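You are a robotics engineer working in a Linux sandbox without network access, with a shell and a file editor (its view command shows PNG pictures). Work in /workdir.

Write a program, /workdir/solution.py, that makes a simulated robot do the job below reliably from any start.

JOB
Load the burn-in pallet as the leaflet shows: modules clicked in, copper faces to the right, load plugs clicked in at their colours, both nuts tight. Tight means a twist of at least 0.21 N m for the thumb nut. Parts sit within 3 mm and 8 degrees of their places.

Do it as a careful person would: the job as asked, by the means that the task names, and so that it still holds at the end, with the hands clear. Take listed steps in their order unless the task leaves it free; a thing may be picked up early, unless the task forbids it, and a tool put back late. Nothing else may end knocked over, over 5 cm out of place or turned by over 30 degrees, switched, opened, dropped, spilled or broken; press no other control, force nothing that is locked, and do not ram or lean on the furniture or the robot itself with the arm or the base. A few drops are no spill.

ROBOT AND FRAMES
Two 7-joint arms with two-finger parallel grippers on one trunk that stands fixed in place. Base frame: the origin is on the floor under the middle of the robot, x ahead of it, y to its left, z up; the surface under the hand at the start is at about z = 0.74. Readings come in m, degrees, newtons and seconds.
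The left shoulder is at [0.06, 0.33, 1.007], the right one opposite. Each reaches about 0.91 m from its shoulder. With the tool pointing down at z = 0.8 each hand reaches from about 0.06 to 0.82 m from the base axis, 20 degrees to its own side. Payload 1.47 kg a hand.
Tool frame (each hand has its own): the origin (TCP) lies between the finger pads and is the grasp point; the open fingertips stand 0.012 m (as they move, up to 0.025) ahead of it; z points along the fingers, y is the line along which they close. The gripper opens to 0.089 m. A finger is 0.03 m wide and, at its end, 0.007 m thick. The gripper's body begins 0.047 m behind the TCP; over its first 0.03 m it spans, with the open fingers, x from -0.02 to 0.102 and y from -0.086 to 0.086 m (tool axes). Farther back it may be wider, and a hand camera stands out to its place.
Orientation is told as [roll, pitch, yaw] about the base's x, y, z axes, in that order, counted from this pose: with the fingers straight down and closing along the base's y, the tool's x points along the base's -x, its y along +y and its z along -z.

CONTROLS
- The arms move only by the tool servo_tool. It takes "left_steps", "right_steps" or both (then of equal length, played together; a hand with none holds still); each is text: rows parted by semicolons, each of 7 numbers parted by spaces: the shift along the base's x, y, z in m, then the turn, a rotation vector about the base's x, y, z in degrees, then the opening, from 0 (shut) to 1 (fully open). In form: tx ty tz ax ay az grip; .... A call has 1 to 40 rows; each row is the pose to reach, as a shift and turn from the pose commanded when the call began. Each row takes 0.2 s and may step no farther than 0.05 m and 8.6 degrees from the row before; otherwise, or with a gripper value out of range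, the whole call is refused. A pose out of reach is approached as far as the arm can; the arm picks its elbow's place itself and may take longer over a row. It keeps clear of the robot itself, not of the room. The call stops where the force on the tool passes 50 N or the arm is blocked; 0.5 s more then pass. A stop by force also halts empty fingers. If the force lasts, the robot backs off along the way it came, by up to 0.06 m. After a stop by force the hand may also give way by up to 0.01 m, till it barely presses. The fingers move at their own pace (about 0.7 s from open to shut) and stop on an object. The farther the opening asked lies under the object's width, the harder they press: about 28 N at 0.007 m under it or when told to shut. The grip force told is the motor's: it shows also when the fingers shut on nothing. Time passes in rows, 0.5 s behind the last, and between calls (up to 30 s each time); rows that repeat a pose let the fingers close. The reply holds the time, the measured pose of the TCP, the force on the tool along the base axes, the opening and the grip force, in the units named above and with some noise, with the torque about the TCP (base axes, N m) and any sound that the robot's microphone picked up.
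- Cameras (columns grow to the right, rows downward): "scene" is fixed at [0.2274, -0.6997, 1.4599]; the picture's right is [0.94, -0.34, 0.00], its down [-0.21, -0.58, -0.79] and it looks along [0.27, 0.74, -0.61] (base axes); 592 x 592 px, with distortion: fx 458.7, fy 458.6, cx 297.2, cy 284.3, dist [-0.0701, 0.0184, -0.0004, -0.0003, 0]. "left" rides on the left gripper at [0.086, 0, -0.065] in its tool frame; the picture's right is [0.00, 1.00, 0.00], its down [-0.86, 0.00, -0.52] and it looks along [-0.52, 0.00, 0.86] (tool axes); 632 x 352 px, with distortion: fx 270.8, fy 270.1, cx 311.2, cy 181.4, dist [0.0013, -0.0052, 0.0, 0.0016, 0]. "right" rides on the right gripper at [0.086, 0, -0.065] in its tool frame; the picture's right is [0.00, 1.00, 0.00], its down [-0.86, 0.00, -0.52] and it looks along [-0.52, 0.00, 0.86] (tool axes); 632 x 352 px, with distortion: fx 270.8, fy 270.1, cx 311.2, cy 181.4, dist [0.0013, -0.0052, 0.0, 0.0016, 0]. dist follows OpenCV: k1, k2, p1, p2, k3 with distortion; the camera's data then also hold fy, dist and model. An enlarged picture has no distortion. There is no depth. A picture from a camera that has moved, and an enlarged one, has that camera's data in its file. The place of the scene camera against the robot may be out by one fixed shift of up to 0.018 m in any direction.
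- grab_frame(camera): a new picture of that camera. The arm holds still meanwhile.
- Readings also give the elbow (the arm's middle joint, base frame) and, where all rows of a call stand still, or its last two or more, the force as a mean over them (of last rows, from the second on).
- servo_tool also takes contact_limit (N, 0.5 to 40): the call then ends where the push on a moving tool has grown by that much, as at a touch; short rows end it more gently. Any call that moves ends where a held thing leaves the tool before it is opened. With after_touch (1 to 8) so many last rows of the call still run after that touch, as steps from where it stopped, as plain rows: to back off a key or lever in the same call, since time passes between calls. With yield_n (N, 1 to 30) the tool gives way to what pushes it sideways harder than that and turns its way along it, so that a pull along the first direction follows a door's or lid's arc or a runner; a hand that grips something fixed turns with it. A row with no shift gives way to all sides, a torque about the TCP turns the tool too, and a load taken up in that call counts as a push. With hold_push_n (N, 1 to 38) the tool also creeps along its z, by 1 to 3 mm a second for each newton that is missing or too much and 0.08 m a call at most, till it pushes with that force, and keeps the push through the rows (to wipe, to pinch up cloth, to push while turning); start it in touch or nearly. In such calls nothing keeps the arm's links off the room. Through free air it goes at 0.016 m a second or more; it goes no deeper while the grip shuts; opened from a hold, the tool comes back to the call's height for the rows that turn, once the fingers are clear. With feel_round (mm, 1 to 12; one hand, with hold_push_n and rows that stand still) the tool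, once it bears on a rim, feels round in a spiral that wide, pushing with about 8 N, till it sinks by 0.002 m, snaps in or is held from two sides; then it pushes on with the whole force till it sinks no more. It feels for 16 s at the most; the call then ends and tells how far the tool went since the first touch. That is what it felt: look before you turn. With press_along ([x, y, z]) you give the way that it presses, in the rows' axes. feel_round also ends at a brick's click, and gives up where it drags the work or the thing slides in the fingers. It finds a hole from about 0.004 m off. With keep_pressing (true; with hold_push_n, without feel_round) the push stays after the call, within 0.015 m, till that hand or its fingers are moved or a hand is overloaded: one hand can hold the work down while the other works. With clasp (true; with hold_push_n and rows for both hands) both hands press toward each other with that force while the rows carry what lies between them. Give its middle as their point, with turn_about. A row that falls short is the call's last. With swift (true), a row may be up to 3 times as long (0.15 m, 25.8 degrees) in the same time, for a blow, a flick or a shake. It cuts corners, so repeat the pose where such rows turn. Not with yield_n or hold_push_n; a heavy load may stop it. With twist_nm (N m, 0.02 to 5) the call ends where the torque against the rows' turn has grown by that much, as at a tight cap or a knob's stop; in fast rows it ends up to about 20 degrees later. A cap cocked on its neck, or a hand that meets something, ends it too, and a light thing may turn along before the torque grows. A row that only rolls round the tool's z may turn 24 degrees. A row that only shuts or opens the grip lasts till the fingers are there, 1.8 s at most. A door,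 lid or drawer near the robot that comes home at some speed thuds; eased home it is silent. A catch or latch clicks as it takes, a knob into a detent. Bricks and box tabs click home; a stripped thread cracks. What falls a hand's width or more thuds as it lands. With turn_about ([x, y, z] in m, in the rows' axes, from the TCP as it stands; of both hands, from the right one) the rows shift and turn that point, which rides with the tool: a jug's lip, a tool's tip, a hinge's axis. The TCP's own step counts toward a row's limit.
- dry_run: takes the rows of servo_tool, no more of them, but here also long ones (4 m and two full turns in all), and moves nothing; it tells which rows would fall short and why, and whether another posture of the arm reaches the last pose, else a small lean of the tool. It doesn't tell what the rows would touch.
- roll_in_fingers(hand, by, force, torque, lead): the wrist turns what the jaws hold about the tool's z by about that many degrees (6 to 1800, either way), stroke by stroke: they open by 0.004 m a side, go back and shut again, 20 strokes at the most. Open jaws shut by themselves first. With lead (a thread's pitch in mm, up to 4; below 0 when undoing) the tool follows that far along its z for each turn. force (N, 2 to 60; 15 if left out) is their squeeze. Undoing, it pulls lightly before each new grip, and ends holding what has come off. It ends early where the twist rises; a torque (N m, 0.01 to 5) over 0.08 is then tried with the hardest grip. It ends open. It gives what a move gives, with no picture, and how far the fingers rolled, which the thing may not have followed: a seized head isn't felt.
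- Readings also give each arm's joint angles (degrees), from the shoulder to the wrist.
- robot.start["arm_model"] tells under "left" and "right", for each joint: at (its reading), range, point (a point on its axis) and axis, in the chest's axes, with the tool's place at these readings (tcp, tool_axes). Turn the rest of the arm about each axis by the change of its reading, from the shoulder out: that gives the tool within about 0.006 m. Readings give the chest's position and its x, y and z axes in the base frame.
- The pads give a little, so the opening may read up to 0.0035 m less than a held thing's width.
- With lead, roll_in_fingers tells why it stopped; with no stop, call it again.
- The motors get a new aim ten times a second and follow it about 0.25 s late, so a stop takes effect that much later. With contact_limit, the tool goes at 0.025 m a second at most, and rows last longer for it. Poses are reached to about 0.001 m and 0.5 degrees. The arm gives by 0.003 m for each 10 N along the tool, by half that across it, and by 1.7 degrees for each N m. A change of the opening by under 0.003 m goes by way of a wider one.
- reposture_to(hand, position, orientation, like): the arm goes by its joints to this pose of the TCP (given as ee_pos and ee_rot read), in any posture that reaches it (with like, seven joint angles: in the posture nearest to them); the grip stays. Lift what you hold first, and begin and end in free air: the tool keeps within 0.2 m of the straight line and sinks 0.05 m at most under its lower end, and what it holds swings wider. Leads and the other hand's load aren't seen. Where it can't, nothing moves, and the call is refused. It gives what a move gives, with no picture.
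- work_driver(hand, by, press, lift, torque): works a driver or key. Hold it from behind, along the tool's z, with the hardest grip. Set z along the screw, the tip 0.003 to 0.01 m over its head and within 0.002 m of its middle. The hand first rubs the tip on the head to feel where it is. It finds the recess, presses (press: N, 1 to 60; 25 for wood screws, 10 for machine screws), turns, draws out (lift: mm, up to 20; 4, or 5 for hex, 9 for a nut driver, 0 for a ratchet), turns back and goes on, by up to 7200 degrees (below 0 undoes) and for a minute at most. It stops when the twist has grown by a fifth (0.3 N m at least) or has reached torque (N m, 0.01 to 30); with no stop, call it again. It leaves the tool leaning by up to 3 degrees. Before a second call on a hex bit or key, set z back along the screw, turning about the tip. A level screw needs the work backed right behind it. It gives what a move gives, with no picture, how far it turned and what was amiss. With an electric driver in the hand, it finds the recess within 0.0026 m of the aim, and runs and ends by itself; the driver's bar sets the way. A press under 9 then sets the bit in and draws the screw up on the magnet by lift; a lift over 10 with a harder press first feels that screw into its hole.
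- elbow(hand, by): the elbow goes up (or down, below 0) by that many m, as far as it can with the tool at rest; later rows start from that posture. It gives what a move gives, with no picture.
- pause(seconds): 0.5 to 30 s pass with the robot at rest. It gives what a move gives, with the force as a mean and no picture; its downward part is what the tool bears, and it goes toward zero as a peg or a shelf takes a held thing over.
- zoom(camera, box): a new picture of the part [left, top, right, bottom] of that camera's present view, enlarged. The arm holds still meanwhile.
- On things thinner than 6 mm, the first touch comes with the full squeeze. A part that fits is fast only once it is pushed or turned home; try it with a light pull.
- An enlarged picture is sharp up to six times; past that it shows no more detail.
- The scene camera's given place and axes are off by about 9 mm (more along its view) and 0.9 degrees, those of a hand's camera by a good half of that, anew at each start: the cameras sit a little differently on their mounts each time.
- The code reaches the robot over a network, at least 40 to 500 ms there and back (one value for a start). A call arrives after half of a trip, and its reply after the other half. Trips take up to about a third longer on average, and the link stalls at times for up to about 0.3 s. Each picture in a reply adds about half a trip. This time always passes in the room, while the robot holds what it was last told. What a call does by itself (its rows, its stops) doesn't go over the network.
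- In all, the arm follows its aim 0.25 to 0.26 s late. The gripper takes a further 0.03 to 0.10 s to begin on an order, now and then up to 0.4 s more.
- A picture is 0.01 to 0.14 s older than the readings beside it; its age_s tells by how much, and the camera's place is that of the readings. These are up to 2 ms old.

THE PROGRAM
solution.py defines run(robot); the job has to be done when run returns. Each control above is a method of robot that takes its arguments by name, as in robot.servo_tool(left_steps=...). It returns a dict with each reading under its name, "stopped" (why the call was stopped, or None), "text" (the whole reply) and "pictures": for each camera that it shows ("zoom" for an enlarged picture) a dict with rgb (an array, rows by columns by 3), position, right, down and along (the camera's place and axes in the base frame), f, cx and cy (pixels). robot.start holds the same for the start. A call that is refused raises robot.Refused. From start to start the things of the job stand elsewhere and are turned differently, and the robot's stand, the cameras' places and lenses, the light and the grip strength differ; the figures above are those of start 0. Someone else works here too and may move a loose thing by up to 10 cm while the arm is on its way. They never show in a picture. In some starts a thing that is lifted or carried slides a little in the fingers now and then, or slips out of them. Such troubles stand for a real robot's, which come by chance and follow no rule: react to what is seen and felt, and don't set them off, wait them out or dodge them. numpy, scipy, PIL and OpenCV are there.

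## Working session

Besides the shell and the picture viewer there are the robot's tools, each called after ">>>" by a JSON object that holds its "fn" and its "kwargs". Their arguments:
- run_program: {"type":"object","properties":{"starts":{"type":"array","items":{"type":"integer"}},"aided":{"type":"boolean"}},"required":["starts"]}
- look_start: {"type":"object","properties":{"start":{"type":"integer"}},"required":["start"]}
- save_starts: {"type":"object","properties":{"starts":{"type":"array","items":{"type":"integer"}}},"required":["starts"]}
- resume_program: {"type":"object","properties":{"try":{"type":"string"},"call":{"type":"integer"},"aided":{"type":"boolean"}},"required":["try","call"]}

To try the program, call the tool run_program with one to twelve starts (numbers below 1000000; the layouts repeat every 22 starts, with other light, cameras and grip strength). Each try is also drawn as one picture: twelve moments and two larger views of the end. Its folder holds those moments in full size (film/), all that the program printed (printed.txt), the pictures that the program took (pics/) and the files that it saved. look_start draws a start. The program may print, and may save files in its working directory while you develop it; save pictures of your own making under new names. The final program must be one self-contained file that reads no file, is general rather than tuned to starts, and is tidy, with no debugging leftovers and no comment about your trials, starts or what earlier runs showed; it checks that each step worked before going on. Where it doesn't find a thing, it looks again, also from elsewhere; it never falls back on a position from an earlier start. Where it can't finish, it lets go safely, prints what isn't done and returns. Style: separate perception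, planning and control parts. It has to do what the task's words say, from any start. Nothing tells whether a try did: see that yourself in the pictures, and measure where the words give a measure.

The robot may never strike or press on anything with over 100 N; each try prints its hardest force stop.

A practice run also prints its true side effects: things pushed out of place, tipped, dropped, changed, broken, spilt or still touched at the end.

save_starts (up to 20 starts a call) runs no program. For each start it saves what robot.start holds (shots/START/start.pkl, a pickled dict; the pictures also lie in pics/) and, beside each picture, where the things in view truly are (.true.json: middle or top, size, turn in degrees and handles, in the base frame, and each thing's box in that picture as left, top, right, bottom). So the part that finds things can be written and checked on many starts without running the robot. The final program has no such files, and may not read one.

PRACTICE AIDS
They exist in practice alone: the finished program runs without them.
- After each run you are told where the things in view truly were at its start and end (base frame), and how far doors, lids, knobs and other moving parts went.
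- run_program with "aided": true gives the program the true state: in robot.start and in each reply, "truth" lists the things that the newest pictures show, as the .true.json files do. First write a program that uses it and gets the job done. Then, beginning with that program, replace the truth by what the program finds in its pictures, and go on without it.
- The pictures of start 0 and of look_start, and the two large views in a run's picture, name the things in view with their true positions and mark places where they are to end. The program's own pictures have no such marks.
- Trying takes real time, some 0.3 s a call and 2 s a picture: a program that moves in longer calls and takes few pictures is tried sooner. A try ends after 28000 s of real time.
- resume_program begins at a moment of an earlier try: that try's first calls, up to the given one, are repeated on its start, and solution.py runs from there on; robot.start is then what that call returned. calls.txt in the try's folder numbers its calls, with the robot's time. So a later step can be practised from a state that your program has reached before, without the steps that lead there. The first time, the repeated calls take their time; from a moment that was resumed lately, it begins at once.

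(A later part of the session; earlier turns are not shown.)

```bash
cd /workdir; cat src/54_scout.py; cat src/58_job.py; cat src/20_shapes.py
```

```text
# =============================================================================
# Control: looking
# =============================================================================

WELL_CALIBRATED, WORTH_A_LOOK, HUNT_CAUTION = 0.6, 0.45, 0.07
LOOK_DISTANCE, LOOK_REACH, CLOSE_REACH = 0.26, 0.17, 0.04


class Scout:
    """Takes the cameras round and keeps the state of the bench true."""

    def __init__(self, mover):
        self.mover, self.variants = mover, itertools.count()

    @property
    def bench(self):
        return self.mover.bench

    def sweep(self, hand):
        arm, views = self.mover.use(hand), []
        arm.opening = 0.0
        for pose in sweep_poses(hand):
            arm.follow(swing_path(hand, arm.target, arm.joints[6], pose) + [pose, pose])
            views.append(arm.look())
        return views

    def survey(self):
        """Find the pallet, calibrate both cameras on it, and find all else."""
        for _ in range(3):
            sweeps = {hand: self.sweep(hand) for hand in SHOULDER}
            for views in sweeps.values():
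                balance_white(views)
            views = sum(sweeps.values(), [])
            pallet, close_views = self.calibrate(sweeps, guess_pallet(views, ROUGH_FLOOR))
            if pallet:
                self.mover.bench = Bench(pallet, read_labels(pallet, views + close_views))
                self.bench.map_surface(views)
                self.bench.search(views)
                self.bench.map_clutter(views)
                self.bench.map_foreign()
                return
        raise Stuck("the pallet was not found")

    def calibrate(self, sweeps, guesses):
        """The pallet's pose and the views taken of it, once both cameras agree on it."""
        fits, views = {}, []
        for hand in reversed(sweeps):
            self.mover.use(hand).camera.shift[:] = 0.0
            close = [self.mover.look_from(pose) for pose in calibration_poses(hand, guesses[0])]
            fits[hand], support = calibrate(guesses, close, sweeps[hand])
            if support < WELL_CALIBRATED:
                return None, []
            guesses, views = [fits[hand]], views + close
        if farthest_move(PALLET, *fits.values()) > 0.005:
            return None, []
        pallet = Pose.toward(*fits.values(), 0.5)
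        for hand, fit in fits.items():
            self.mover.arms[hand].camera.shift[:] = pallet.p - fit.p
        return pallet, views

    def look_round(self, point, count=3):
        """Views of a point from several sides, by the hand that holds a load or else the nearer one."""
        mover = self.mover
        if not mover.load:
            distances = {hand: np.linalg.norm(point - SHOULDER[hand]) - 0.08 * (arm is mover.arm)
                         for hand, arm in mover.arms.items()}
            mover.use(min(distances, key=distances.get)).opening = 0.0
        point = np.array([*point[:2], self.bench.floor + 0.02])
        poses = viewpoints(mover.arm.hand, point, LOOK_DISTANCE, count, next(self.variants), *mover.surroundings())
        return [mover.look_from(pose) for pose in poses]

    def refresh(self, point, kind):
        """Look again at all that lies round a point, and hunt there for the missing parts of a kind."""
        views = self.look_round(point)
        if not self.bench.follow_pallet(views):
            self.find_pallet()
        self.bench.update(views, point[:2] - LOOK_REACH, point[:2] + LOOK_REACH)
        for colour in self.bench.lacking(kind):
            for guess in best_guesses(self.bench.hunt(kind, colour, views, point, LOOK_REACH), WORTH_A_LOOK)[:2]:
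                if self.follow_up(guess, views):
                    break

    def follow_up(self, guess, views):
        """Look at a guess from more sides, and take the part in if it is there; True if it is."""
        views = self.look_round(guess.middle) + self.bench.views_of(guess.middle, views, 2)
        found = best_guesses(self.bench.hunt(guess.kind, guess.colour, views, guess.middle, CLOSE_REACH), guess.kind.sure + HUNT_CAUTION)
        if found:
            self.bench.take_in(found[0], views)
        return bool(found)

    def find_pallet(self):
        for _ in range(2):
            if self.bench.find_pallet(self.look_round(self.bench.pallet.middle)):
                return
        raise Stuck("the pallet was not found again")

    def searches(self, kind, colour):
        """Search for a part step by step: all over the bench, at the best guesses, and wherever something may hide it."""
        views = sum((self.sweep(hand) for hand in SHOULDER), [])
        yield self.bench.update(views, *AREA)
        for guess in best_guesses(self.bench.hunt_everywhere(kind, colour, views), DOUBTFUL)[:5]:
            yield self.follow_up(guess, views)
        halves = [self.bench.pallet.pose(side * 0.085 * X_AXIS) for side in SIDES]
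        for spot in halves + self.bench.unknown_spots(LOOK_REACH * 0.7):
            yield self.refresh(spot, kind)

    def find(self, kind, colour):
        """Search until one more part of a kind and colour is known."""
        lacking = self.bench.lacking(kind).count(colour)
        for _ in range(2):
            if any(self.bench.lacking(kind).count(colour) < lacking for _ in self.searches(kind, colour)):
                return
            self.bench.misses.clear()
        raise Stuck(f"a {Thing(kind, Pose(), colour)} was not found")

    def sight(self, thing, views):
        """Refit a thing to views."""
        if not self.bench.confirm(thing, views, shift=0.008, degrees=8.0):
            raise Mishap(f"the {thing} is not where it was", thing.middle)

    def sees(self, thing):
        """Whether a thing shows where it is believed to be, from here or else from other sides."""
        return self.bench.shows(thing, [self.mover.arm.look()]) or self.bench.shows(thing, self.look_round(thing.middle))
# =============================================================================
# Control: the job
# =============================================================================

SPARE_ATTEMPTS = 20


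class Job:
    """The steps of the leaflet, in their order."""

    def __init__(self, robot):
        self.mover = Mover(robot)
        self.scout = Scout(self.mover)
        self.handler = Handler(self.mover, self.scout)
        self.doubts, self.tight = [], []

    @property
    def bench(self):
        return self.mover.bench

    @property
    def missing_clicks(self):
        """How many seated parts have been heard to come out of their catch again."""
        return len(self.bench.seated(MODULE, PLUG)) - sum(arm.clicks for arm in self.mover.arms.values())

    def do(self):
        for arm in self.mover.arms.values():
            arm.jump(PARKED[arm.hand])
        self.scout.survey()
        for kind in PARTS:
            self.load_all(kind)
            if kind is MODULE:
                self.click_in(MODULE)
        for nut in self.bench.seated(NUT):
            self.tight += [nut] * any(self.attempt(NUT, self.handler.secure, nut) for _ in range(4))
        self.click_in(PLUG)

    def attempt(self, kind, action, *arguments):
        """Do something with a kind of part, after clearing up any mishap before it; None if there is a new one."""
        try:
            self.doubts += self.handler.free_hand()
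            while self.doubts:
                point = self.doubts[-1]
                self.doubts = [other for other in self.doubts if np.linalg.norm((other - point)[:2]) > LOOK_REACH / 3]
                self.scout.refresh(point, kind)
            return action(*arguments)
        except Mishap as mishap:
            print(f"Trouble: {mishap}.")
            self.doubts.append(mishap.where)
            return None

    def load_all(self, kind):
        for _ in range(2 * PARTS[kind] + SPARE_ATTEMPTS):
            if self.attempt(kind, self.advance, kind):
                return
        raise Stuck(f"a {kind.name} cannot be brought to its seat")

    def advance(self, kind):
        """Bring a part into the next seat, or nearer to it; True once all the seats are filled."""
        if not self.bench.empty_seats(kind):
            return True
        x, colour = next_seat(self.bench, kind)
        things = self.bench.loose(kind, colour)
        if not things:
            self.scout.find(kind, colour)
            return False
        plan = plan_next(self.bench, things, x)
        if not plan:
            self.handler.lose(things[0], f"the {things[0]} cannot be reached")
        self.handler.run(*plan, x)
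        return False

    def click_in(self, kind):
        """Push the seated parts of a kind home once more, as long as a click is missing."""
        for thing in 2 * self.bench.seated(kind)[::-1]:
            if self.missing_clicks > 0:
                self.attempt(kind, self.handler.secure, thing)

    def not_done(self):
        if not self.bench:
            return ["everything"]
        left = [f"{len(self.bench.empty_seats(kind))} x {kind.name}" for kind in PARTS if self.bench.empty_seats(kind)]
        return left + ["clicking a part in"] * (self.missing_clicks > 0) + ["tightening the nuts"] * (len(self.tight) < PARTS[NUT])

    def finish(self):
        self.handler.free_hand()
        self.mover.park()


def run(robot):
    job = Job(robot)
    for stage in (job.do, job.finish):
        try:
            stage()
        except Exception as trouble:
            print(f"Stopped: {trouble}.")
    print(f"Not done: {', '.join(job.not_done())}." if job.not_done() else "The pallet is loaded.")
# =============================================================================
# Models: how things look, and the room they take
# =============================================================================

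BRIGHTER, DARKER = 1, -1


class Shape:
    """What a thing looks like: solid boxes, points along its edges, and spots of known colour.

    Sizes are given in mm and kept in m. Each edge point has a tangent, a direction across the
    edge, the normals of the two faces that meet there, a rounding radius, and a contrast: whether
    it gets brighter or darker across the edge, or 0 if that depends on the light. Faint edges help
    a fit where they show, and are not missed where they don't.
    """

    def __init__(self, spacing):
        self.spacing, self.creases = spacing, True
        self.edges, self.solids, self.spots, self.tones = [], [], [], []

    def _add(self, points, tangents, across, face_a, face_b, contrast, radius=0.0, faint=False):
        n = len(points)
        vectors = [np.broadcast_to(v, (n, 3)) for v in (np.asarray(points) * MM, tangents, across, face_a, face_b)]
        self.edges.append(np.hstack(vectors + [np.tile((contrast, radius * MM, faint), (n, 1))]))

    def line(self, a, b, across, face_a, face_b=None, contrast=0, radius=0.0):
        a, b = np.array(a, float), np.array(b, float)
        n = max(1, round(np.linalg.norm(b - a) / self.spacing))
        points = a + np.outer((np.arange(n) + 0.5) / n, b - a)
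        self._add(points, unit(b - a), across, face_a, face_a if face_b is None else face_b, contrast, radius)

    def trace(self, points, tangents, across, face):
        self._add(points, tangents, across, face, face, 0)

    def rectangle(self, centre, half_x, half_y, contrast=0):
        """The outline of a patch that faces up."""
        u, v = half_x * X_AXIS, half_y * Y_AXIS
        for out, along in ((u, v), (-u, v), (v, u), (-v, u)):
            self.line(centre + out - along, centre + out + along, unit(out), Z_AXIS, contrast=contrast)

    def circle(self, centre, radius, face=Z_AXIS, contrast=0, faint=False):
        """A level disc or hole."""
        out = ring(max(8, int(2 * np.pi * radius / self.spacing)))
        self._add(centre + radius * out, np.cross(face, out), out, face, face, contrast, faint=faint)

    def rim(self, z, radius, face, undercut=0.0):
        """The edge of an upright cylinder's end. With an undercut it does not count when seen steeply from the other end."""
        out = ring(int(2 * np.pi * radius / self.spacing))
        self._add(z * Z_AXIS + radius * out, np.cross(face, out), out, face, unit(out + undercut * face), 0)

    def rod(self, x, y, low, high, radius, contrast=0):
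        """The two outlines of an upright cylinder's side."""
        for side in (1, -1):
            self.line((x, y, low), (x, y, high), np.zeros(3), np.zeros(3), contrast=contrast, radius=side * radius)

    def solid(self, a, b):
        self.solids.append((np.minimum(a, b) * MM + 0.15 * MM, np.maximum(a, b) * MM - 0.15 * MM))

    def round_solid(self, radius, low, high):
        for x, y, _ in ring(16)[1:4] * radius:
            self.solid((-x, -y, low), (x, y, high))

    def box(self, low, high, radius, creases=True):
        """A solid box with rounded edges; without creases they show only as outlines."""
        self.creases = creases
        self.solid(np.add(low, 0.6 * radius), np.subtract(high, 0.6 * radius))
        ends = np.array([np.add(low, radius), np.subtract(high, radius)], float)
        for (i, j), side_i, side_j in itertools.product(((0, 1), (1, 2), (2, 0)), (0, 1), (0, 1)):
            face_i, face_j = np.eye(3)[i] * (2 * side_i - 1), np.eye(3)[j] * (2 * side_j - 1)
            a, b = ends.copy()
            a[i] = b[i] = ends[side_i, i]
            a[j] = b[j] = ends[side_j, j]
            self.line(a, b, unit(face_i + face_j), face_i, face_j, radius=radius)

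    def paint(self, tone, faces, points):
        points = np.array(list(points), float)
        self.spots.append(np.hstack([points * MM, np.broadcast_to(faces, points.shape)]))
        self.tones += [tone] * len(points)

    def finish(self):
        self.edges, self.spots = np.vstack(self.edges), np.vstack(self.spots or [np.zeros((0, 6))])
        self.solids, self.tones = np.array(self.solids), np.array(self.tones)
        self.radius = np.linalg.norm(self.edges[:, :3], axis=1).max(initial=0.0)
        return self

    def edges_from(self, eye):
        """The edge points that an eye (in the shape's frame) sees: points, tangents, across, contrast, faint."""
        points, tangents, across, face_a, face_b = np.split(self.edges[:, :15], 5, axis=1)
        contrast, radius, faint = self.edges[:, 15:].T
        sight = unit(eye - points)
        a, b = dot(sight, face_a), dot(sight, face_b)
        is_rod, is_crease = ~face_a.any(axis=1), (np.minimum(a, b) > 0) & (dot(face_a, face_b) < 0.5) & (contrast == 0)
        outline = unit(np.cross(tangents, sight))
        outline *= np.sign(np.where(is_rod, radius, dot(outline, across)))[:, None]
        across = np.where(((radius != 0) & ~is_crease)[:, None], outline, across)
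        points = points + np.abs(radius)[:, None] * across
        keep = (is_rod | (np.maximum(a, b) > 0.15)) & (np.abs(dot(sight, tangents)) < 0.96)
        keep &= ~is_crease | (self.creases & (np.minimum(a, b) > 0.15))
        keep[keep] = ~hidden_by_boxes(points[keep], eye, self.solids)
        return points[keep], tangents[keep], across[keep], contrast[keep], (is_crease | (faint > 0))[keep]

    def spots_from(self, eye):
        """The coloured spots that an eye sees well, and their tones."""
        points, faces = np.split(self.spots, 2, axis=1)
        keep = (dot(unit(eye - points), faces) > 0.25) & ~hidden_by_boxes(points, eye, self.solids)
        return points[keep], self.tones[keep]
```

```bash
cd /workdir; cat dev/r.py; cat dev/w7.py; cat dev/w6.py; cat dev/w2.py; cat dev/w3.py
```

```text
"""Offline access to a try's recorded calls (development)."""
from d import *
import glob,json,os
from PIL import Image
class Try:
    def __init__(s,name):
        s.dir=glob.glob('/workdir/runs/%s'%name)[0]; s.calls={}
        f=open(s.dir+'/replies.pkl','rb')
        try:
            while True: n,name,kw,r=pickle.load(f); s.calls[n]=(name,kw,r)
        except (EOFError,pickle.UnpicklingError): pass
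        s.states=sorted(int(p.split('_')[-1][:-4]) for p in glob.glob(s.dir+'/state_*.pkl'))
    def state(s,n):
        k=max([k for k in s.states if k<=n] or s.states[:1]); return pickle.load(open(s.dir+'/state_%d.pkl'%k,'rb'))
    def bench(s,n):
        D=s.state(n);th=D['things'];B=Bench(Pose(*th[0][1:3]),D['sockets']);B.floor=D['floor']
        B.surface=np.unpackbits(D['surface'])[:B.surface.size].reshape(B.surface.shape)>0
        B.leaflets,B.clutter=np.float32(D['leaflets'])/500,np.float32(D['clutter'])/500
        things=[Thing(KINDS[name],Pose(p,R),c) for name,p,R,c,h in th[1:]];B.things+=things
        for t,e in zip(things,th[1:]): t.holder=B.of_kind(KINDS[e[4]])[0] if e[4] else None
        return B
    def view(s,n):
        hand=s.calls[n][1]['camera'];d=s.state(n)['arms'][hand]
        files=sorted(glob.glob(s.dir+'/pics/*_zoom.json'),key=lambda p:int(os.path.basename(p).split('_')[0]));zs=[k for k in s.calls if s.calls[k][0]=='zoom']
        p=files[zs.index(n)+len(files)-len(zs) if zs[0]>10 else zs.index(n)];pic=json.load(open(p));pic['rgb']=np.array(Image.open(p[:-4]+'png').convert('RGB'))
        k=max(k for k in s.calls if k<n and s.calls[k][0]!='zoom')
        return View(pic,Camera(Pose(*d['mount']),d['shift'],d['gains']),s.calls[k][2][hand+'_gripper_width'])
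    def truth(s,n): return s.calls[n][2].get('truth')
def save(ims,cols=2,name='/tmp/m.png'):
    h=max(i.shape[0] for i in ims);w=max(i.shape[1] for i in ims);rows=-(-len(ims)//cols)
    out=np.zeros((h*rows,w*cols,3),np.uint8)
    for k,i in enumerate(ims): out[k//cols*h:k//cols*h+i.shape[0],k%cols*w:k%cols*w+i.shape[1]]=i
    Image.fromarray(out).save(name)
from w3 import *
name=sys.argv[1];T=Try(name);B=bench_for(T,name)
now=B.clutter;B.clutter=T.bench(0).clutter;B.map_foreign();B.clutter=now
seen=set()
for k,g in enumerate(groups(name)):
    key=(tuple(np.round(g[0][:2]/.03)),g[1])
    if key in seen: continue
    seen.add(key);V=views_for(T,B,g);p,reach=g[:2];r=B.hunt(NUT,'',V,p,reach)
    o=['%.2f%s %s'%(m,' TRUE' if np.linalg.norm(t.middle-TRUE[name])<.008 else '',(t.middle*1e3).round()) for t in best_guesses(r,.42) for m,u in r if u is t]
    if o: print(k,(p[:2]*1e3).round(),reach,len(V),' | '.join(o),flush=True)
from d import *
ims=[]
for n in range(0,20):
    V,T,cams,P=prepared(n);S=V[:6]+V[10:16];B=bench_of(n);o=[]
    for t in B.of_kind(NUT):
        near=B.views_of(t.middle,S);c=B.covers(t);t.pose=settle_on_edges(NUT,t.pose,near,c)[0]
        o.append('e %.2f t %.2f n %d'%(edge_support(NUT.shape,t.pose,near,c),tone_support(NUT.shape,t.pose,near,c),len(near)))
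        if n in(1,6): ims+=[crop(v,t,22,7) for v in near]
    print(n,o)
from r import save
save(ims,4)
from v5 import *
from d import crop as ocrop
np.set_printoptions(precision=1,suppress=True)
def nut2(hub=8.7,zw=6.0,top=14.6,hole=4.4,R=15.0):
    shape = Shape(2.0)
    shape.rod(0, 0, zw+1, 17, R)
    shape.rod(0, 0, 0.5, zw-.5, hub)
    shape.round_solid(hub-.3,0,zw)
    shape.round_solid(14.5, zw, 18)
    shape.circle((0, 0, 18), top, rim=True)
    shape.circle((0, 0, 18), hole, contrast=BRIGHTER)
    shape.circle((0, 0, zw), top, -Z_AXIS, rim=True)
    shape.circle((0, 0, 0), hub-.3, -Z_AXIS, rim=True)
    shape.circle((0, 0, 0), hole, -Z_AXIS)
    shape.paint("metal", -Z_AXIS, ring(8) * 12.5 + (0, 0, 6))
    return shape.finish()
def axis_pose(mid,ax):
    ax=unit(ax);x=unit(np.cross(np.array([.3,.2,1.]),ax));R=np.column_stack([x,np.cross(ax,x),ax]);return Pose(np.array(mid)-R@NUT.middle,R)
if __name__=='__main__':
  T=Try('021_start2'); U=Try('021_start3')
  sets=[]
  for R,ns,q in ((T,(426,428,430,436),axis_pose((.552,.1605,.7555),(0,.75,.66))),(U,(515,517,522,526),axis_pose((.4717,.0378,.7535),(-.1,-1,0)))):
    B=R.bench(ns[0]);V=[R.view(n) for n in ns]
    for t in B.of_kind(NUT): B.forget(t)
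    K=replace(NUT,shape=nut2());c=B.covers(Thing(K,q))
    rng=np.random.default_rng(0)
    fits=[fit_freely(K,q.turned(Rotation.from_rotvec(rng.normal(size=3)*.15).as_matrix() @ turn(Z_AXIS,rng.choice([0,0,90,180,270]) if R is U else 0),q(K.middle)).shifted(rng.normal(size=3)*.002),V,c) for _ in range(80)]
    q=max(fits,key=lambda q:edge_support(K.shape,q,V,c));print(q(K.middle)*1e3,q.R[:,2]*100,edge_support(K.shape,q,V,c))
    sets.append((q,V,c))
  best=dict(hub=8.7,zw=6.0,top=14.6,hole=4.4,R=15.0)
  for name,vals in (('zw',(5,6,7,8,9)),('hub',(8,8.5,9,9.5,10)),('top',(14.2,14.6,15)),('R',(14.6,15,15.4)),('hole',(3.6,4,4.4,4.8)),('zw',(6,6.5,7,7.5,8))):
    out=[]
    for v in vals:
        s=nut2(**dict(best,**{name:v}));k=replace(NUT,shape=s)
        out.append([edge_support(s,fit_freely(k,q,V,c),V,c) for q,V,c in sets])
    print(name,vals,np.array(out).T*100);best[name]=vals[np.sum(out,axis=1).argmax()]
  print(best);K=replace(NUT,shape=nut2(**best))
  sets=[(fit_freely(K,q,V,c),V,c) for q,V,c in sets];print([(q(K.middle)*1e3,q.R[:,2]*100) for q,_,_ in sets])
  save([ocrop(v,Thing(K,q),26,6) for q,V,c in sets for v in V],4)
"""Collect hunt guesses on the recorded view sets of the nut hunts."""
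from r import *
import re
TRUE={'021_start2':np.array([.5524,.1557,.7541]),'021_start3':np.array([.4718,.0378,.7538])}
def groups(name):
    out=[];zs=[];prev=[];sweep=[]
    for l in open('/workdir/runs/%s/log.txt'%name):
        m=re.match(r'  #(\d+) zoom',l)
        if m: zs.append(int(m[1]))
        m=re.match(r'  = hunt  thumb nut at \[(.*?)\] reach (\S+) views (\d)',l)
        if m:
            p=np.array(m[1].split(),float)/1e3;reach=float(m[2])
            if reach==.1:
                if zs: sweep=zs[-12:];prev=sweep;zs=[]
                out.append((p,reach,sweep,None))
            elif reach==.17: prev=zs[-3:];zs=[];out.append((p,reach,prev,None))
            else: out.append((p,reach,zs[-3:],prev));zs=[]
    return out
def views_for(T,B,g,cache={}):
    p,reach,zs,prev=g
    get=lambda ns:[cache.get((T.dir,n)) or cache.setdefault((T.dir,n),T.view(n)) for n in ns]
    if reach==.1: return B.views_of(p,get(zs))
    return get(zs)+(B.views_of(p,get(prev),2) if prev else [])
def bench_for(T,name):
    B=T.bench(440 if '2' in name[-1] else 530)
    return B
if __name__=='__main__':
    name=sys.argv[1];T=Try(name);B=bench_for(T,name);print([t.middle for t in B.of_kind(NUT)],T.states[-8:])
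    G=groups(name);print(len(G));res=[];seen=set()
    reliefs=cv2.erode(B.relief(0.0,clutter=False),disc(3)),B.relief(0.004)
    for k,g in enumerate(G):
        key=(tuple(np.round(g[0][:2]/.03)),g[1])
        if key in seen: continue
        seen.add(key);V=views_for(T,B,g);t0=time.time();p,reach=g[:2]
        poses=Hunt(NUT,'',V,*reliefs,B.floor).likely_poses(Chart(p-reach,p+reach,.004))
        fits=[fit_freely(NUT,q,V,B.covers(Thing(NUT,q))) for q in poses]
        ls=[B.likeness(Thing(NUT,q),V) for q in fits];ds=[np.linalg.norm(q(NUT.middle)-TRUE[name]) for q in fits]
        res.append((g,[(q.p,q.R) for q in fits]))
        tr=[(l,i) for i,(l,d) in enumerate(zip(ls,ds)) if d<.006];fl=[(l,i) for i,(l,d) in enumerate(zip(ls,ds)) if d>.02]
        print(k,(p[:2]*1e3).round(),reach,len(V),'inside' if np.abs(p-TRUE[name])[:2].max()<reach else '','true %.2f #%d'%max(tr) if tr else '-','false %.2f at %s'%(max(fl)[0],(fits[max(fl)[1]](NUT.middle)*1e3).round()) if fl else '','%.0fs'%(time.time()-t0),flush=True)
    pickle.dump(res,open('/tmp/guess_%s.pkl'%name,'wb'))
```

```bash
cd /workdir; cat src/21_things.py; cat dev/d.py; grep -n "hunt\|ODD\|take_in\|MISHAP" runs/022_start2/log.txt | head -70
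```

```text
SIDES = (-1, 1)
COLOURS = ("blue", "red", "orange", "yellow", "white")
SLOT_X, STUD_X, ROW_Y, SOCKET_Y, LABEL_Y = (-104, -52, 0, 52, 104), (-150, 150), 25, -58, -76
BOARD_TOP, STUD_TOP, PIN_X = 14, 106, (-9.5, 9.5)
RACK_Y, RACK_TOP = (-76, -38, 0, 38, 76), 21
MODULE_CLIP = np.array([(8.6, 33, 42), (8.6, 37, 42), (8.6, 41, 42), (8.4, 42.8, 42), (6.5, 42.8, 42), (4.5, 42.8, 42)]) * MM
grid = itertools.product


def pallet_shape():
    shape = Shape(3.0)
    shape.solid((-170, -85, 0), (170, 85, BOARD_TOP))
    shape.rectangle((0, 0, BOARD_TOP), 168.8, 83.9)
    shape.paint("green", Z_AXIS, grid((-135, 135), (-60, -30, 0, 60), [BOARD_TOP]))
    for x, y in grid((-160, 160), (-75, 75)):
        shape.circle((x, y, 14.9), 2.8, contrast=DARKER)
    for x in STUD_X:
        shape.rod(x, ROW_Y, 24, 84, 3.85)
        shape.circle((x, ROW_Y, STUD_TOP), 3.0)
    for x in SLOT_X:
        shape.solid((x - 18, SOCKET_Y - 10, BOARD_TOP), (x + 18, SOCKET_Y + 10, 29.7))
        shape.rectangle((x, SOCKET_Y, 29.7), 18.0, 10.0)
        shape.rectangle((x, LABEL_Y, BOARD_TOP), 18.15, 6.15)
        for pin in PIN_X:
            shape.circle((x + pin, SOCKET_Y, 29.7), 2.15, contrast=BRIGHTER)
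        for side in SIDES:
            floor, end = x + side * 13.6, ROW_Y + side * 48.9
            shape.line((floor, ROW_Y - 20, 17.5), (floor, ROW_Y + 20, 17.5), side * X_AXIS, Z_AXIS, contrast=DARKER)
            shape.line((x - 12, end, 33.7), (x + 12, end, 33.7), side * Y_AXIS, Z_AXIS, contrast=DARKER)
            shape.solid((x - 13.9, end, BOARD_TOP), (x + 13.9, end - side * 3, 33.7))
            for out in SIDES:
                wall, start = x + out * 13.9, ROW_Y + side * 21
                shape.line((wall, start, 33.7), (wall, end, 33.7), out * X_AXIS, Z_AXIS, contrast=DARKER)
                shape.solid((wall, start, BOARD_TOP), (wall - out * 3, end, 33.7))
    return shape.finish()


def rack_shape():
    shape = Shape(3.0)
    shape.solid((-20, -92, 0), (20, 92, RACK_TOP))
    shape.rectangle((0, 0, RACK_TOP), 20, 92, DARKER)
    shape.paint("plug", Z_AXIS, grid((-17, 17), (-88, -57, -19, 19, 57, 88), [RACK_TOP]))
    for x, y in grid(PIN_X, RACK_Y):
        shape.circle((x, y, RACK_TOP), 3.0, contrast=BRIGHTER, faint=True)
    return shape.finish()


def module_shape():
    shape = Shape(2.5)
    shape.box((-10, -45, 0), (10, 45, 42), radius=1.0, creases=False)
    shape.line((-7.6, -41, 42), (-7.6, 41, 42), -X_AXIS, Z_AXIS, contrast=DARKER)
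    shape.line((7.6, -41, 42), (7.6, 30, 42), X_AXIS, Z_AXIS, contrast=DARKER)
    shape.line((-7.6, -41.2, 42), (7.6, -41.2, 42), -Y_AXIS, Z_AXIS, contrast=DARKER)
    shape.line((-7.6, 41.2, 42), (3, 41.2, 42), Y_AXIS, Z_AXIS, contrast=DARKER)
    shape.line((10, -44, 36), (10, 30, 36), Z_AXIS, X_AXIS)
    shape.line((10, 31, 8), (10, 31, 35), Y_AXIS, X_AXIS, contrast=BRIGHTER)
    shape.line((10, 32, 7), (10, 44, 7), -Z_AXIS, X_AXIS, contrast=DARKER)
    shape.line((10, 41.5, 12), (10, 41.5, 38), Y_AXIS, X_AXIS, contrast=BRIGHTER)
    shape.paint("grey", Z_AXIS, grid((-5.5, 5.5), (-37, 6, 12), [42]))
    shape.paint("copper", X_AXIS, grid([10], (-30, -15, 0, 15), (14, 28)))
    shape.paint("black", -X_AXIS, grid([-10], (-34, -30, 30, 34), (14, 28)))
    shape.paint("black", -Z_AXIS, grid((-5.5, 3), (-37, 0, 37), [0]))
    for side in SIDES:
        shape.paint("black", side * Y_AXIS, grid([-2], [side * 45], (14, 28)))
    return shape.finish()


def sink_shape():
    shape = Shape(2.5)
    shape.solid((-13, -20, 34), (13, 20, 38))
    for side in SIDES:
        shape.solid((side * 10.8, -20, 0), (side * 13, 20, 38))
        shape.line((-10.8, side * 20.4, 34), (10.8, side * 20.4, 34), -Z_AXIS, side * Y_AXIS)
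        for end in SIDES:
            x, y, inner, face = side * 19, end * 20.4, side * 10.8, end * Y_AXIS
            shape.line((x, y, 0), (x, y, 54), side * X_AXIS, face, side * X_AXIS)
            shape.line((inner, y, 3), (inner, y, 34), -side * X_AXIS, face)
            shape.line((inner, y, 0), (x, y, 0), -Z_AXIS, face, -Z_AXIS)
            shape.paint("metal", face, grid([side * 15], [y], (8, 26, 44)))
            shape.paint("metal", side * X_AXIS, grid([x], [end * 9.75], (8, 26, 44)))
            shape.paint("metal", Z_AXIS, [(side * 10, end * 9.75, 54)])
            shape.paint("metal", -Z_AXIS, [(side * 12, end * 9.75, 0)])
        shape.line((side * 10.8, -20, 0), (side * 10.8, 20, 0), -side * X_AXIS, -Z_AXIS)
    for y in 6.5 * np.arange(-3, 4):
        shape.solid((-19, y - 0.9, 38), (19, y + 0.9, 54))
        for side in SIDES:
            x, flank = side * 19, y + side * 0.9
            shape.solid((side * 13, y - 0.9, 0), (x, y + 0.9, 38))
            shape.line((-19, flank, 54), (19, flank, 54), side * Y_AXIS, Z_AXIS, side * Y_AXIS, DARKER)
            shape.line((x, y - 0.9, 54), (x, y + 0.9, 54), side * X_AXIS, Z_AXIS)
    return shape.finish()


def plug_shape():
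    shape = Shape(2.0)
    shape.box((-16, -8, 0), (16, 8, 28), radius=1.5)
    shape.paint("plug", Z_AXIS, grid((-10, -3, 3, 10), (-3, 3), [28]))
    for side in SIDES:
        shape.paint("plug", side * Y_AXIS, grid((-11, -4, 4, 11), [side * 8], (4, 9)))
        shape.paint("plug", side * X_AXIS, grid([side * 16], [0], (8, 20)))
    for x in PIN_X:
        shape.rod(x, 0, -12, 0, 1.8)
        shape.solid((x - 1.2, -1.2, -13), (x + 1.2, 1.2, 0))
        shape.line((x - 0.5, 0, -14), (x + 0.5, 0, -14), -Z_AXIS, Y_AXIS, -Y_AXIS)
    return shape.finish()


def sleeve_shape():
    shape = Shape(2.0)
    shape.rod(0, 0, 1, 65, 11.0, BRIGHTER)
    shape.round_solid(10.9, 0, 66)
    for z, face in ((0, -Z_AXIS), (66, Z_AXIS)):
        shape.rim(z, 11.0, face)
        shape.circle((0, 0, z), 4.8, face, BRIGHTER, faint=True)
        shape.paint("black", face, ring(8) * 8 + (0, 0, z))
    for z in (12, 33, 54):
        shape.paint("black", ring(8), ring(8) * 11 + (0, 0, z))
    return shape.finish()


def nut_shape():
    shape = Shape(2.0)
    for radius, low, high in ((8.5, 0, 7), (14.9, 7, 18)):
        shape.rod(0, 0, low + 0.5, high - 0.5, radius)
        shape.round_solid(radius - 0.4, low, high)
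        shape.rim(low, radius - 0.2, -Z_AXIS, undercut=0.55)
    shape.rim(18, 14.6, Z_AXIS)
    shape.circle((0, 0, 18), 4.3, contrast=BRIGHTER)
    shape.circle((0, 0, 0), 4.3, -Z_AXIS)
    shape.paint("metal", ring(12), ring(12) * 15 + (0, 0, 12.5))
    shape.paint("metal", -Z_AXIS, ring(6) * 12 + (0, 0, 7))
    shape.paint("metal", Z_AXIS, ring(6) * 9.5 + (0, 0, 18))
    return shape.finish()


def bar_shape():
    shape = Shape(4.0)
    shape.box((-165, -14, 0), (165, 14, 12), radius=0.5)
    for z, face in ((0, -Z_AXIS), (12, Z_AXIS)):
        shape.paint("blue", face, grid(np.linspace(-135, 135, 10), [0], [z]))
        for x in STUD_X:
            shape.circle((x, 0, z), 4.5, face)
    for side in SIDES:
        shape.paint("blue", side * Y_AXIS, grid(np.linspace(-135, 135, 4), [side * 14], [6]))
    return shape.finish()


def fingertip(width):
    """How far the fingertips stand ahead of the TCP at an opening."""
    return 0.012 + np.sqrt(0.055 ** 2 - (width / 2 - 0.009) ** 2) - 0.04204


def finger_boxes(width):
    """Pads, ribs, pivots and links of both fingers in the tool frame."""
    pieces = [(15.5, 0, 7, -39, 0), (8, 7, 13.5, -40, -9), (14, 5, 19, -52, -38),
              (7, 12, 30, -60, -45), (7, 24, 42, -68, -52), (7, 36, 57, -77, -60)]
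    boxes = np.array([((-x, inner, back), (x, outer, front)) for x, inner, outer, back, front in pieces]) * MM
    boxes += (0, width / 2, fingertip(width))
    return np.vstack([boxes, np.sort(boxes * (1, -1, 1), axis=1)])
"""Offline data access (development)."""
import sys,pickle,time; sys.path.insert(0,'/workdir/dev')
from load import load
load(globals())
from sheet import sheet
def data(n):
    S=pickle.load(open('/workdir/data/shots%d.pkl'%n,'rb'));T=pickle.load(open('/workdir/data/truth%d.pkl'%n,'rb'))
    cams={h:Camera() for h in('left','right')}
    return [View(s,cams[s['cam']],.0888) for s in S],T,cams
def draw(view,things,scale=1,covers=()):
    im=cv2.resize(view.rgb,None,fx=scale,fy=scale,interpolation=cv2.INTER_CUBIC)
    for shape,pose in things:
        P=pose(shape.edges_from(pose.inverse()(view.pose.p))[0]);P=P[view.sees(P,covers)]
        for u,v in view.project(P)[0]: cv2.circle(im,(int(((u+.5)*scale-.5)*16),int(((v+.5)*scale-.5)*16)),10,(255,0,255),-1,cv2.LINE_AA,4)
    return im
def calibrated(n):
    V,T,cams=data(n);r,m=pickle.load(open('/workdir/data/cal.pkl','rb'))[n]
    for h in cams: cams[h].mount=Pose(*m[h])
    return V,T,cams,Pose(*r[0]).toward(Pose(*r[1]),.5)
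def prepared(n):
    V,T,cams,P=calibrated(n);r,m=pickle.load(open('/workdir/data/cal.pkl','rb'))[n]
    for i,h in enumerate(cams): cams[h].shift=P.p-r[i][0]; balance_white(V[10*i:10*i+6])
    return V,T,cams,P
KINDS={k.name:k for k in (PALLET,RACK,*PARTS)}
def bench_of(n):
    D=pickle.load(open('/workdir/data/bench%d.pkl'%n,'rb'));th=D['things']
    B=Bench(Pose(*th[0][1:3]),D['sockets']);B.surface,B.leaflets,B.clutter=D['surface'],D['leaflets'],D['clutter']
    for name,p,R,c,h in th[1:]: B.things.append(Thing(KINDS[name],Pose(p,R),c,B.of_kind(RACK)[0] if h else None))
    return B
def crop(view,thing,size=44,scale=3,over=True,label=''):
    u,v=view.project(thing.middle)[0];im=draw(view,[(thing.kind.shape,thing.pose)] if over else [],scale)
    im=cv2.getRectSubPix(im,(2*size*scale,2*size*scale),(float(u*scale),float(v*scale)));cv2.putText(im,label,(3,14),0,.5,(255,255,0),1);return im
56:== ODD sleeve@P(312.3 210.7 739.7 y0.0 t0.0) edge P(585.7 -196.5 753.7 y27.2 t0.0) up [0. 0. 1.]
98:  = hunt  sleeve at [ 585.7 -196.5  786.7] reach 0.17 views 3 -> 0.96 [ 560.7 -235.5  750.7] up [100.   0.   0.] truth-est [0.3 0.5 0.3] yaw -16.0 tilt 90 cpu6.0
111:  = hunt  sleeve at [ 560.7 -235.5  750.7] reach 0.04 views 5 -> 1.02 [ 560.8 -235.4  750.7] up [100.   0.   0.] truth-est [0.2 0.4 0.3] yaw -16.0 tilt 90 cpu9.0
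112:  = take_in sleeve@P(551.5 -267.1 750.7 y-106.3 t90.0) seated False cpu0.7
139:== ODD sleeve@P(551.5 -267.1 750.7 y-106.3 t90.0) edge P(502.6 149.0 753.7 y129.3 t0.0) up [0. 0. 1.]
178:  = hunt  sleeve at [502.6 149.  786.7] reach 0.17 views 3 -> 0.96 [472.8 194.6 750.2] up [73.6 67.7  0.1] truth-est [0.2 0.4 0.8] yaw 20.0 tilt 90 cpu5.1
186:  = hunt  sleeve at [472.8 194.6 750.2] reach 0.04 views 5 -> 1.05 [472.8 194.6 750.7] up [100.   0.   0.] truth-est [0.2 0.4 0.3] yaw 20.0 tilt 90 cpu7.8
187:  = take_in sleeve@P(484.3 163.6 750.7 y-69.6 t90.0) seated False cpu0.7
274:== ODD thumb nut@P(501.1 -358.3 739.7 y0.0 t0.0) edge P(540.0 148.1 753.7 y179.7 t0.0) up [0. 0. 1.]
312:  = hunt  thumb nut at [540.  148.1 762.7] reach 0.17 views 3 -> 0.48 [532.1 155.6 753.6] up [ 86.  -36.8  35.5]  | 0.48 [576.7  36.4 783.1] up [-83.6   1.  -54.9]  | 0.47 [576.1  78.8 771.8] up [-63.5  71.6 -28.9]  cpu5.6
322:  = hunt  thumb nut at [532.1 155.6 753.6] reach 0.04 views 5 -> 0.48 [532.1 155.6 754. ] up [87.7 33.2 34.7]  cpu5.6
332:  = hunt  thumb nut at [576.7  36.4 783.1] reach 0.04 views 5 -> 0.45 [571.2  31.8 776.3] up [-97.2  23.3   1.7]  | 0.37 [577.1  79.1 776.1] up [-10.2  93.3  34.4]  cpu7.5
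441:  = hunt  thumb nut at [ 250.  -250.   739.7] reach 0.10 views 3 -> 0.32 [ 205.  -302.   761.4] up [-73.2   2.  -68.1]  cpu3.7
442:  = hunt  thumb nut at [250.  -50.  739.7] reach 0.10 views 3 ->  cpu4.0
443:  = hunt  thumb nut at [250.  150.  739.7] reach 0.10 views 2 ->  cpu2.5
444:  = hunt  thumb nut at [250.  350.  739.7] reach 0.10 views 3 ->  cpu4.0
445:  = hunt  thumb nut at [250.  550.  739.7] reach 0.10 views 2 ->  cpu3.1
446:  = hunt  thumb nut at [ 450.  -650.   739.7] reach 0.10 views 2 -> 0.43 [ 515.5 -699.   754.7] up [100.   0.   0.]  | 0.39 [ 519.6 -654.2  760.8] up [99.6 -5.4  7.2]  | 0.39 [ 527.8 -547.4  757.6] up [ 51.6 -73.2  44.6]  cpu3.4
447:  = hunt  thumb nut at [ 450.  -450.   739.7] reach 0.10 views 3 ->  cpu0.6
448:  = hunt  thumb nut at [ 450.  -250.   739.7] reach 0.10 views 4 -> 0.49 [ 517.2 -276.   806.2] up [-28.3 -88.2  37.7]  | 0.43 [ 508.5 -251.7  758.6] up [-97.7 -16.1  13.7]  | 0.41 [ 540.9 -267.3  754.7] up [100.   0.   0.]  cpu6.0
449:  = hunt  thumb nut at [450.  -50.  739.7] reach 0.10 views 4 -> 0.51 [ 533.6 -104.9  784.5] up [ -2.1 100.    0.4]  | 0.50 [527.1 -17.4 780.8] up [99.3 -3.1 11.7]  | 0.48 [526.2  28.6 782.7] up [21.5 96.8 13.4]  cpu5.9
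450:  = hunt  thumb nut at [450.  150.  739.7] reach 0.10 views 4 -> 0.72 [532.  155.8 753.6] up [88.7 26.2 38. ]  | 0.48 [434.8 139.5 797.5] up [-14.  -70.9  69.1]  | 0.30 [417.5 133.  755. ] up [-41.4  62.9 -65.8]  cpu5.8
451:  = hunt  thumb nut at [450.  350.  739.7] reach 0.10 views 4 -> 0.50 [521.3 299.9 793.2] up [ 89.  -45.6   2.4]  | 0.31 [536.4 303.2 754.7] up [100.   0.   0.]  cpu4.7
452:  = hunt  thumb nut at [450.  550.  739.7] reach 0.10 views 3 ->  cpu3.2
453:  = hunt  thumb nut at [ 650.  -650.   739.7] reach 0.10 views 2 -> 0.31 [ 665.4 -597.7  754.7] up [100.   0.   0.]  | 0.31 [ 578.  -655.   754.7] up [100.   0.   0.]  cpu3.6
454:  = hunt  thumb nut at [ 650.  -450.   739.7] reach 0.10 views 3 -> 0.42 [ 668.6 -463.1  760.1] up [79.8 60.1 -3.9]  | 0.35 [ 688.7 -356.4  776.6] up [ 18.9 -95.7 -22. ]  cpu4.9
455:  = hunt  thumb nut at [ 650.  -250.   739.7] reach 0.10 views 4 -> 0.53 [ 616.8 -246.3  809.5] up [ 78.7 -36.6 -49.6]  | 0.34 [ 696.5 -268.8  779.2] up [ 93.4 -28.8 -21.3]  | 0.30 [ 663.7 -328.1  772.5] up [ 98.3 -13.2 -12.7]  cpu5.9
456:  = hunt  thumb nut at [650.  -50.  739.7] reach 0.10 views 4 -> 0.58 [649.9 -71.9 776. ] up [ 6.4 99.2 10.9]  | 0.50 [650.8 -21.2 771.4] up [-71.8  53.2  45. ]  | 0.49 [645.6  28.5 769.8] up [-64.6 -70.  -30.5]  cpu5.7
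457:  = hunt  thumb nut at [650.  150.  739.7] reach 0.10 views 4 -> 0.47 [571.   80.8 766.5] up [ 61.5 -76.   21.1]  | 0.47 [646.5  28.4 769.8] up [  3.1 -99.3 -11.2]  | 0.46 [637.3  48.  810.8] up [ 61.5  76.6 -18.8]  cpu6.2
458:  = hunt  thumb nut at [650.  350.  739.7] reach 0.10 views 4 -> 0.40 [676.7 300.7 754.7] up [100.   0.   0.]  | 0.39 [641.3 310.2 754.7] up [100.   0.   0.]  cpu7.4
459:  = hunt  thumb nut at [650.  550.  739.7] reach 0.10 views 4 ->  cpu5.2
460:  = hunt  thumb nut at [ 850.  -450.   739.7] reach 0.10 views 2 -> 0.42 [ 862.1 -326.9  806.3] up [-36.3  79.6  48.4]  | 0.41 [ 878.  -353.4  754.7] up [100.   0.   0.]  | 0.30 [ 760.3 -359.7  768.1] up [ 58.5 -81.   -2.4]  cpu4.2
461:  = hunt  thumb nut at [ 850.  -250.   739.7] reach 0.10 views 2 -> 0.43 [ 830.8 -143.6  814.8] up [-87.6 -34.7  33.5]  | 0.39 [ 811.2 -149.2  762.2] up [ 92.7 -29.1 -23.6]  | 0.31 [ 866.9 -324.5  809. ] up [ 77.  -50.1 -39.6]  cpu3.7
462:  = hunt  thumb nut at [850.  350.  739.7] reach 0.10 views 2 -> 0.60 [943.4 249.6 755.8] up [-79.4 -30.   52.8]  | 0.34 [896.7 243.2 779.5] up [99.7  3.7 -6.6]  cpu3.1
463:  = hunt  thumb nut at [850.  550.  739.7] reach 0.10 views 2 ->  cpu0.3
476:  = hunt  thumb nut at [532.  155.8 753.6] reach 0.04 views 5 -> 0.55 [531.8 155.6 754.5] up [-15.9  91.8  36.3]  | 0.43 [572.2  82.3 774.3] up [ 63.4 -59.1  50. ]  | 0.39 [580.4  93.9 814.1] up [ 75.6 -41.8  50.3]  cpu8.0
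491:  = hunt  thumb nut at [943.4 249.6 755.8] reach 0.04 views 4 ->  cpu5.1
500:  = hunt  thumb nut at [649.9 -71.9 776. ] reach 0.04 views 5 -> 0.44 [ 653.1 -126.2  769.6] up [-76.7  56.1  31.1]  | 0.43 [652.6 -75.4 769. ] up [92.4 23.1 30.4]  | 0.42 [652.  -23.3 767.3] up [95.4  9.  28.7]  cpu7.7
513:  = hunt  thumb nut at [ 616.8 -246.3  809.5] reach 0.04 views 5 -> 0.52 [ 612.1 -255.7  806.5] up [87.7  8.8 47.2]  | 0.35 [ 647.2 -253.9  754.7] up [100.   0.   0.]  | 0.33 [ 606.4 -281.8  763.8] up [ 99.3   2.8 -11.7]  cpu7.5
526:  = hunt  thumb nut at [ 533.6 -104.9  784.5] reach 0.04 views 5 -> 0.51 [ 575.6 -125.7  774.7] up [85.9 49.5 13. ]  | 0.42 [578.1 -77.2 769.9] up [88.8  6.6 45.6]  | 0.34 [530.1 -74.6 781.9] up [ 90.1 -39.8  17.1]  cpu6.8
541:  = hunt  thumb nut at [585.   61.4 739.7] reach 0.17 views 3 -> 0.71 [532.1 155.4 753.6] up [92.4  1.7 38.1]  | 0.50 [572.   79.4 767.3] up [ 95.4 -26.2  14.5]  | 0.46 [572.3  31.3 771.1] up [ 89.3 -42.1  16.1]  cpu4.2
554:  = hunt  thumb nut at [532.1 155.4 753.6] reach 0.04 views 5 -> 0.48 [532.  155.5 753.5] up [ 37.7 -84.7  37.6]  cpu4.3
569:  = hunt  thumb nut at [572.   79.4 767.3] reach 0.04 views 5 -> 0.49 [571.9  79.6 767.5] up [ 83.1 -52.6  17.8]  | 0.43 [572.1  28.8 771.8] up [99.7  7.7  1.3]  | 0.34 [525.5  79.6 782.5] up [ 34.9 -88.6 -30.5]  cpu6.9
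595:  = hunt  thumb nut at [ 587.4 -108.5  739.7] reach 0.17 views 3 -> 0.51 [571.9  22.5 770.8] up [-86.3 -33.  -38.3]  | 0.49 [573.7 -27.3 775.6] up [-11.2  89.8  42.6]  | 0.45 [574.2 -76.6 771.5] up [ 93.6  22.6 -26.9]  cpu4.4
605:  = hunt  thumb nut at [571.9  22.5 770.8] reach 0.04 views 5 -> 0.49 [575.   26.4 769.9] up [ 83.3 -45.4 -31.7]  | 0.42 [572.7 -25.1 772.1] up [ 86.5 -49.9  -4.9]  | 0.42 [571.1  74.4 772.8] up [-15.8 -88.3 -44.2]  cpu6.6
613:  = hunt  thumb nut at [573.7 -27.3 775.6] reach 0.04 views 5 -> 0.49 [572.4 -24.1 767. ] up [82.4 56.1  7.6]  | 0.46 [573.2 -74.8 772.9] up [-89.4 -11.6 -43.3]  | 0.41 [572.2  26.6 771.1] up [ 91.2 -21.3 -34.9]  cpu7.4
625:  = hunt  thumb nut at [ 150.  -518.   739.7] reach 0.17 views 3 ->  cpu4.1
637:  = hunt  thumb nut at [ 150.  -200.   739.7] reach 0.17 views 3 -> 0.32 [ 117.4 -342.4  755.9] up [-88.8 -17.5  42.5]  cpu4.7
652:  = hunt  thumb nut at [150.  110.  739.7] reach 0.17 views 3 ->  cpu5.2
667:  = hunt  thumb nut at [ 150.  -696.   739.7] reach 0.17 views 3 ->  cpu5.1
683:  = hunt  thumb nut at [154.  378.  739.7] reach 0.17 views 3 -> 0.38 [115.9 342.5 747.6] up [-66.4 -47.1  58. ]  cpu4.1
698:  = hunt  thumb nut at [ 150.  -370.   739.7] reach 0.17 views 3 -> 0.33 [ 120.2 -332.4  756.5] up [ 76.8 -29.7  56.7]  cpu5.1
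712:  = hunt  thumb nut at [ 666.  -672.   739.7] reach 0.17 views 3 -> 0.52 [ 809.  -829.2  780.7] up [-56.6   8.4 -82. ]  | 0.45 [ 797.1 -709.4  772.3] up [-61.7 -39.5  68.1]  | 0.40 [ 578.8 -839.7  754.7] up [100.   0.   0.]  cpu4.2
727:  = hunt  thumb nut at [ 809.  -829.2  780.7] reach 0.04 views 5 -> 0.50 [ 850.4 -811.3  851.5] up [ 57.1 -46.  -68. ]  | 0.43 [ 808.4 -833.   781.8] up [ 52.3 -60.4 -60.1]  cpu7.3
737:  = hunt  thumb nut at [ 797.1 -709.4  772.3] reach 0.04 views 5 -> 0.44 [ 849.9 -717.2  864.1] up [-56.2 -32.6  76. ]  | 0.37 [ 796.6 -683.9  765.9] up [89.7 36.8 24.3]  | 0.33 [ 804.6 -711.9  773.9] up [ 26.1 -91.5 -30.8]  cpu7.6
749:  = hunt  thumb nut at [150.  -60.  739.7] reach 0.17 views 3 ->  cpu4.5
764:  = hunt  thumb nut at [150.  230.  739.7] reach 0.17 views 3 ->  cpu4.9
783:  = hunt  thumb nut at [ 572.  -552.   739.7] reach 0.17 views 3 -> 0.52 [ 650.7 -497.6  803.5] up [ 98.  -11.4  16.3]  | 0.39 [ 521.1 -662.1  754.7] up [100.   0.   0.]  | 0.34 [ 577.7 -661.7  754.7] up [100.   0.   0.]  cpu5.0
792:  = hunt  thumb nut at [ 650.7 -497.6  803.5] reach 0.04 views 5 -> 0.43 [ 663.4 -498.1  804.3] up [-80.9 -53.3  24.6]  cpu6.9
807:  = hunt  thumb nut at [166.  552.  739.7] reach 0.17 views 3 ->  cpu4.9
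824:  = hunt  thumb nut at [ 512.  -730.   739.7] reach 0.17 views 3 -> 0.33 [ 590.6 -896.1  759.1] up [ 86.8   4.5 -49.5]  | 0.31 [ 589.3 -832.2  756.4] up [-37.9 -85.2 -36.2]  | 0.30 [ 628.5 -878.9  751.7] up [-62.2 -57.9 -52.8]  cpu5.1
845:  = hunt  thumb nut at [ 692.  -554.   739.7] reach 0.17 views 3 -> 0.73 [ 791.4 -702.   780.1] up [61.9 11.8 77.7]  | 0.35 [ 579.9 -659.6  754.7] up [100.   0.   0.]  cpu4.4
860:  = hunt  thumb nut at [ 791.4 -702.   780.1] reach 0.04 views 5 -> 0.38 [ 795.  -739.6  764.9] up [81.4 10.8 57.1]  | 0.36 [ 803.3 -708.7  768.5] up [-35.  -88.6 -30.5]  cpu7.0
909:  = hunt  thumb nut at [ 250.  -250.   739.7] reach 0.10 views 3 ->  cpu3.8
910:  = hunt  thumb nut at [250.  -50.  739.7] reach 0.10 views 3 ->  cpu4.5
911:  = hunt  thumb nut at [250.  150.  739.7] reach 0.10 views 2 ->  cpu3.3
912:  = hunt  thumb nut at [250.  350.  739.7] reach 0.10 views 3 ->  cpu3.3
913:  = hunt  thumb nut at [250.  550.  739.7] reach 0.10 views 2 ->  cpu3.3
914:  = hunt  thumb nut at [ 450.  -650.   739.7] reach 0.10 views 2 -> 0.44 [ 520.5 -699.5  754.7] up [100.   0.   0.]  | 0.40 [ 525.8 -655.6  760.1] up [99.8  5.1 -4. ]  cpu3.5
915:  = hunt  thumb nut at [ 450.  -450.   739.7] reach 0.10 views 3 ->  cpu0.6
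```

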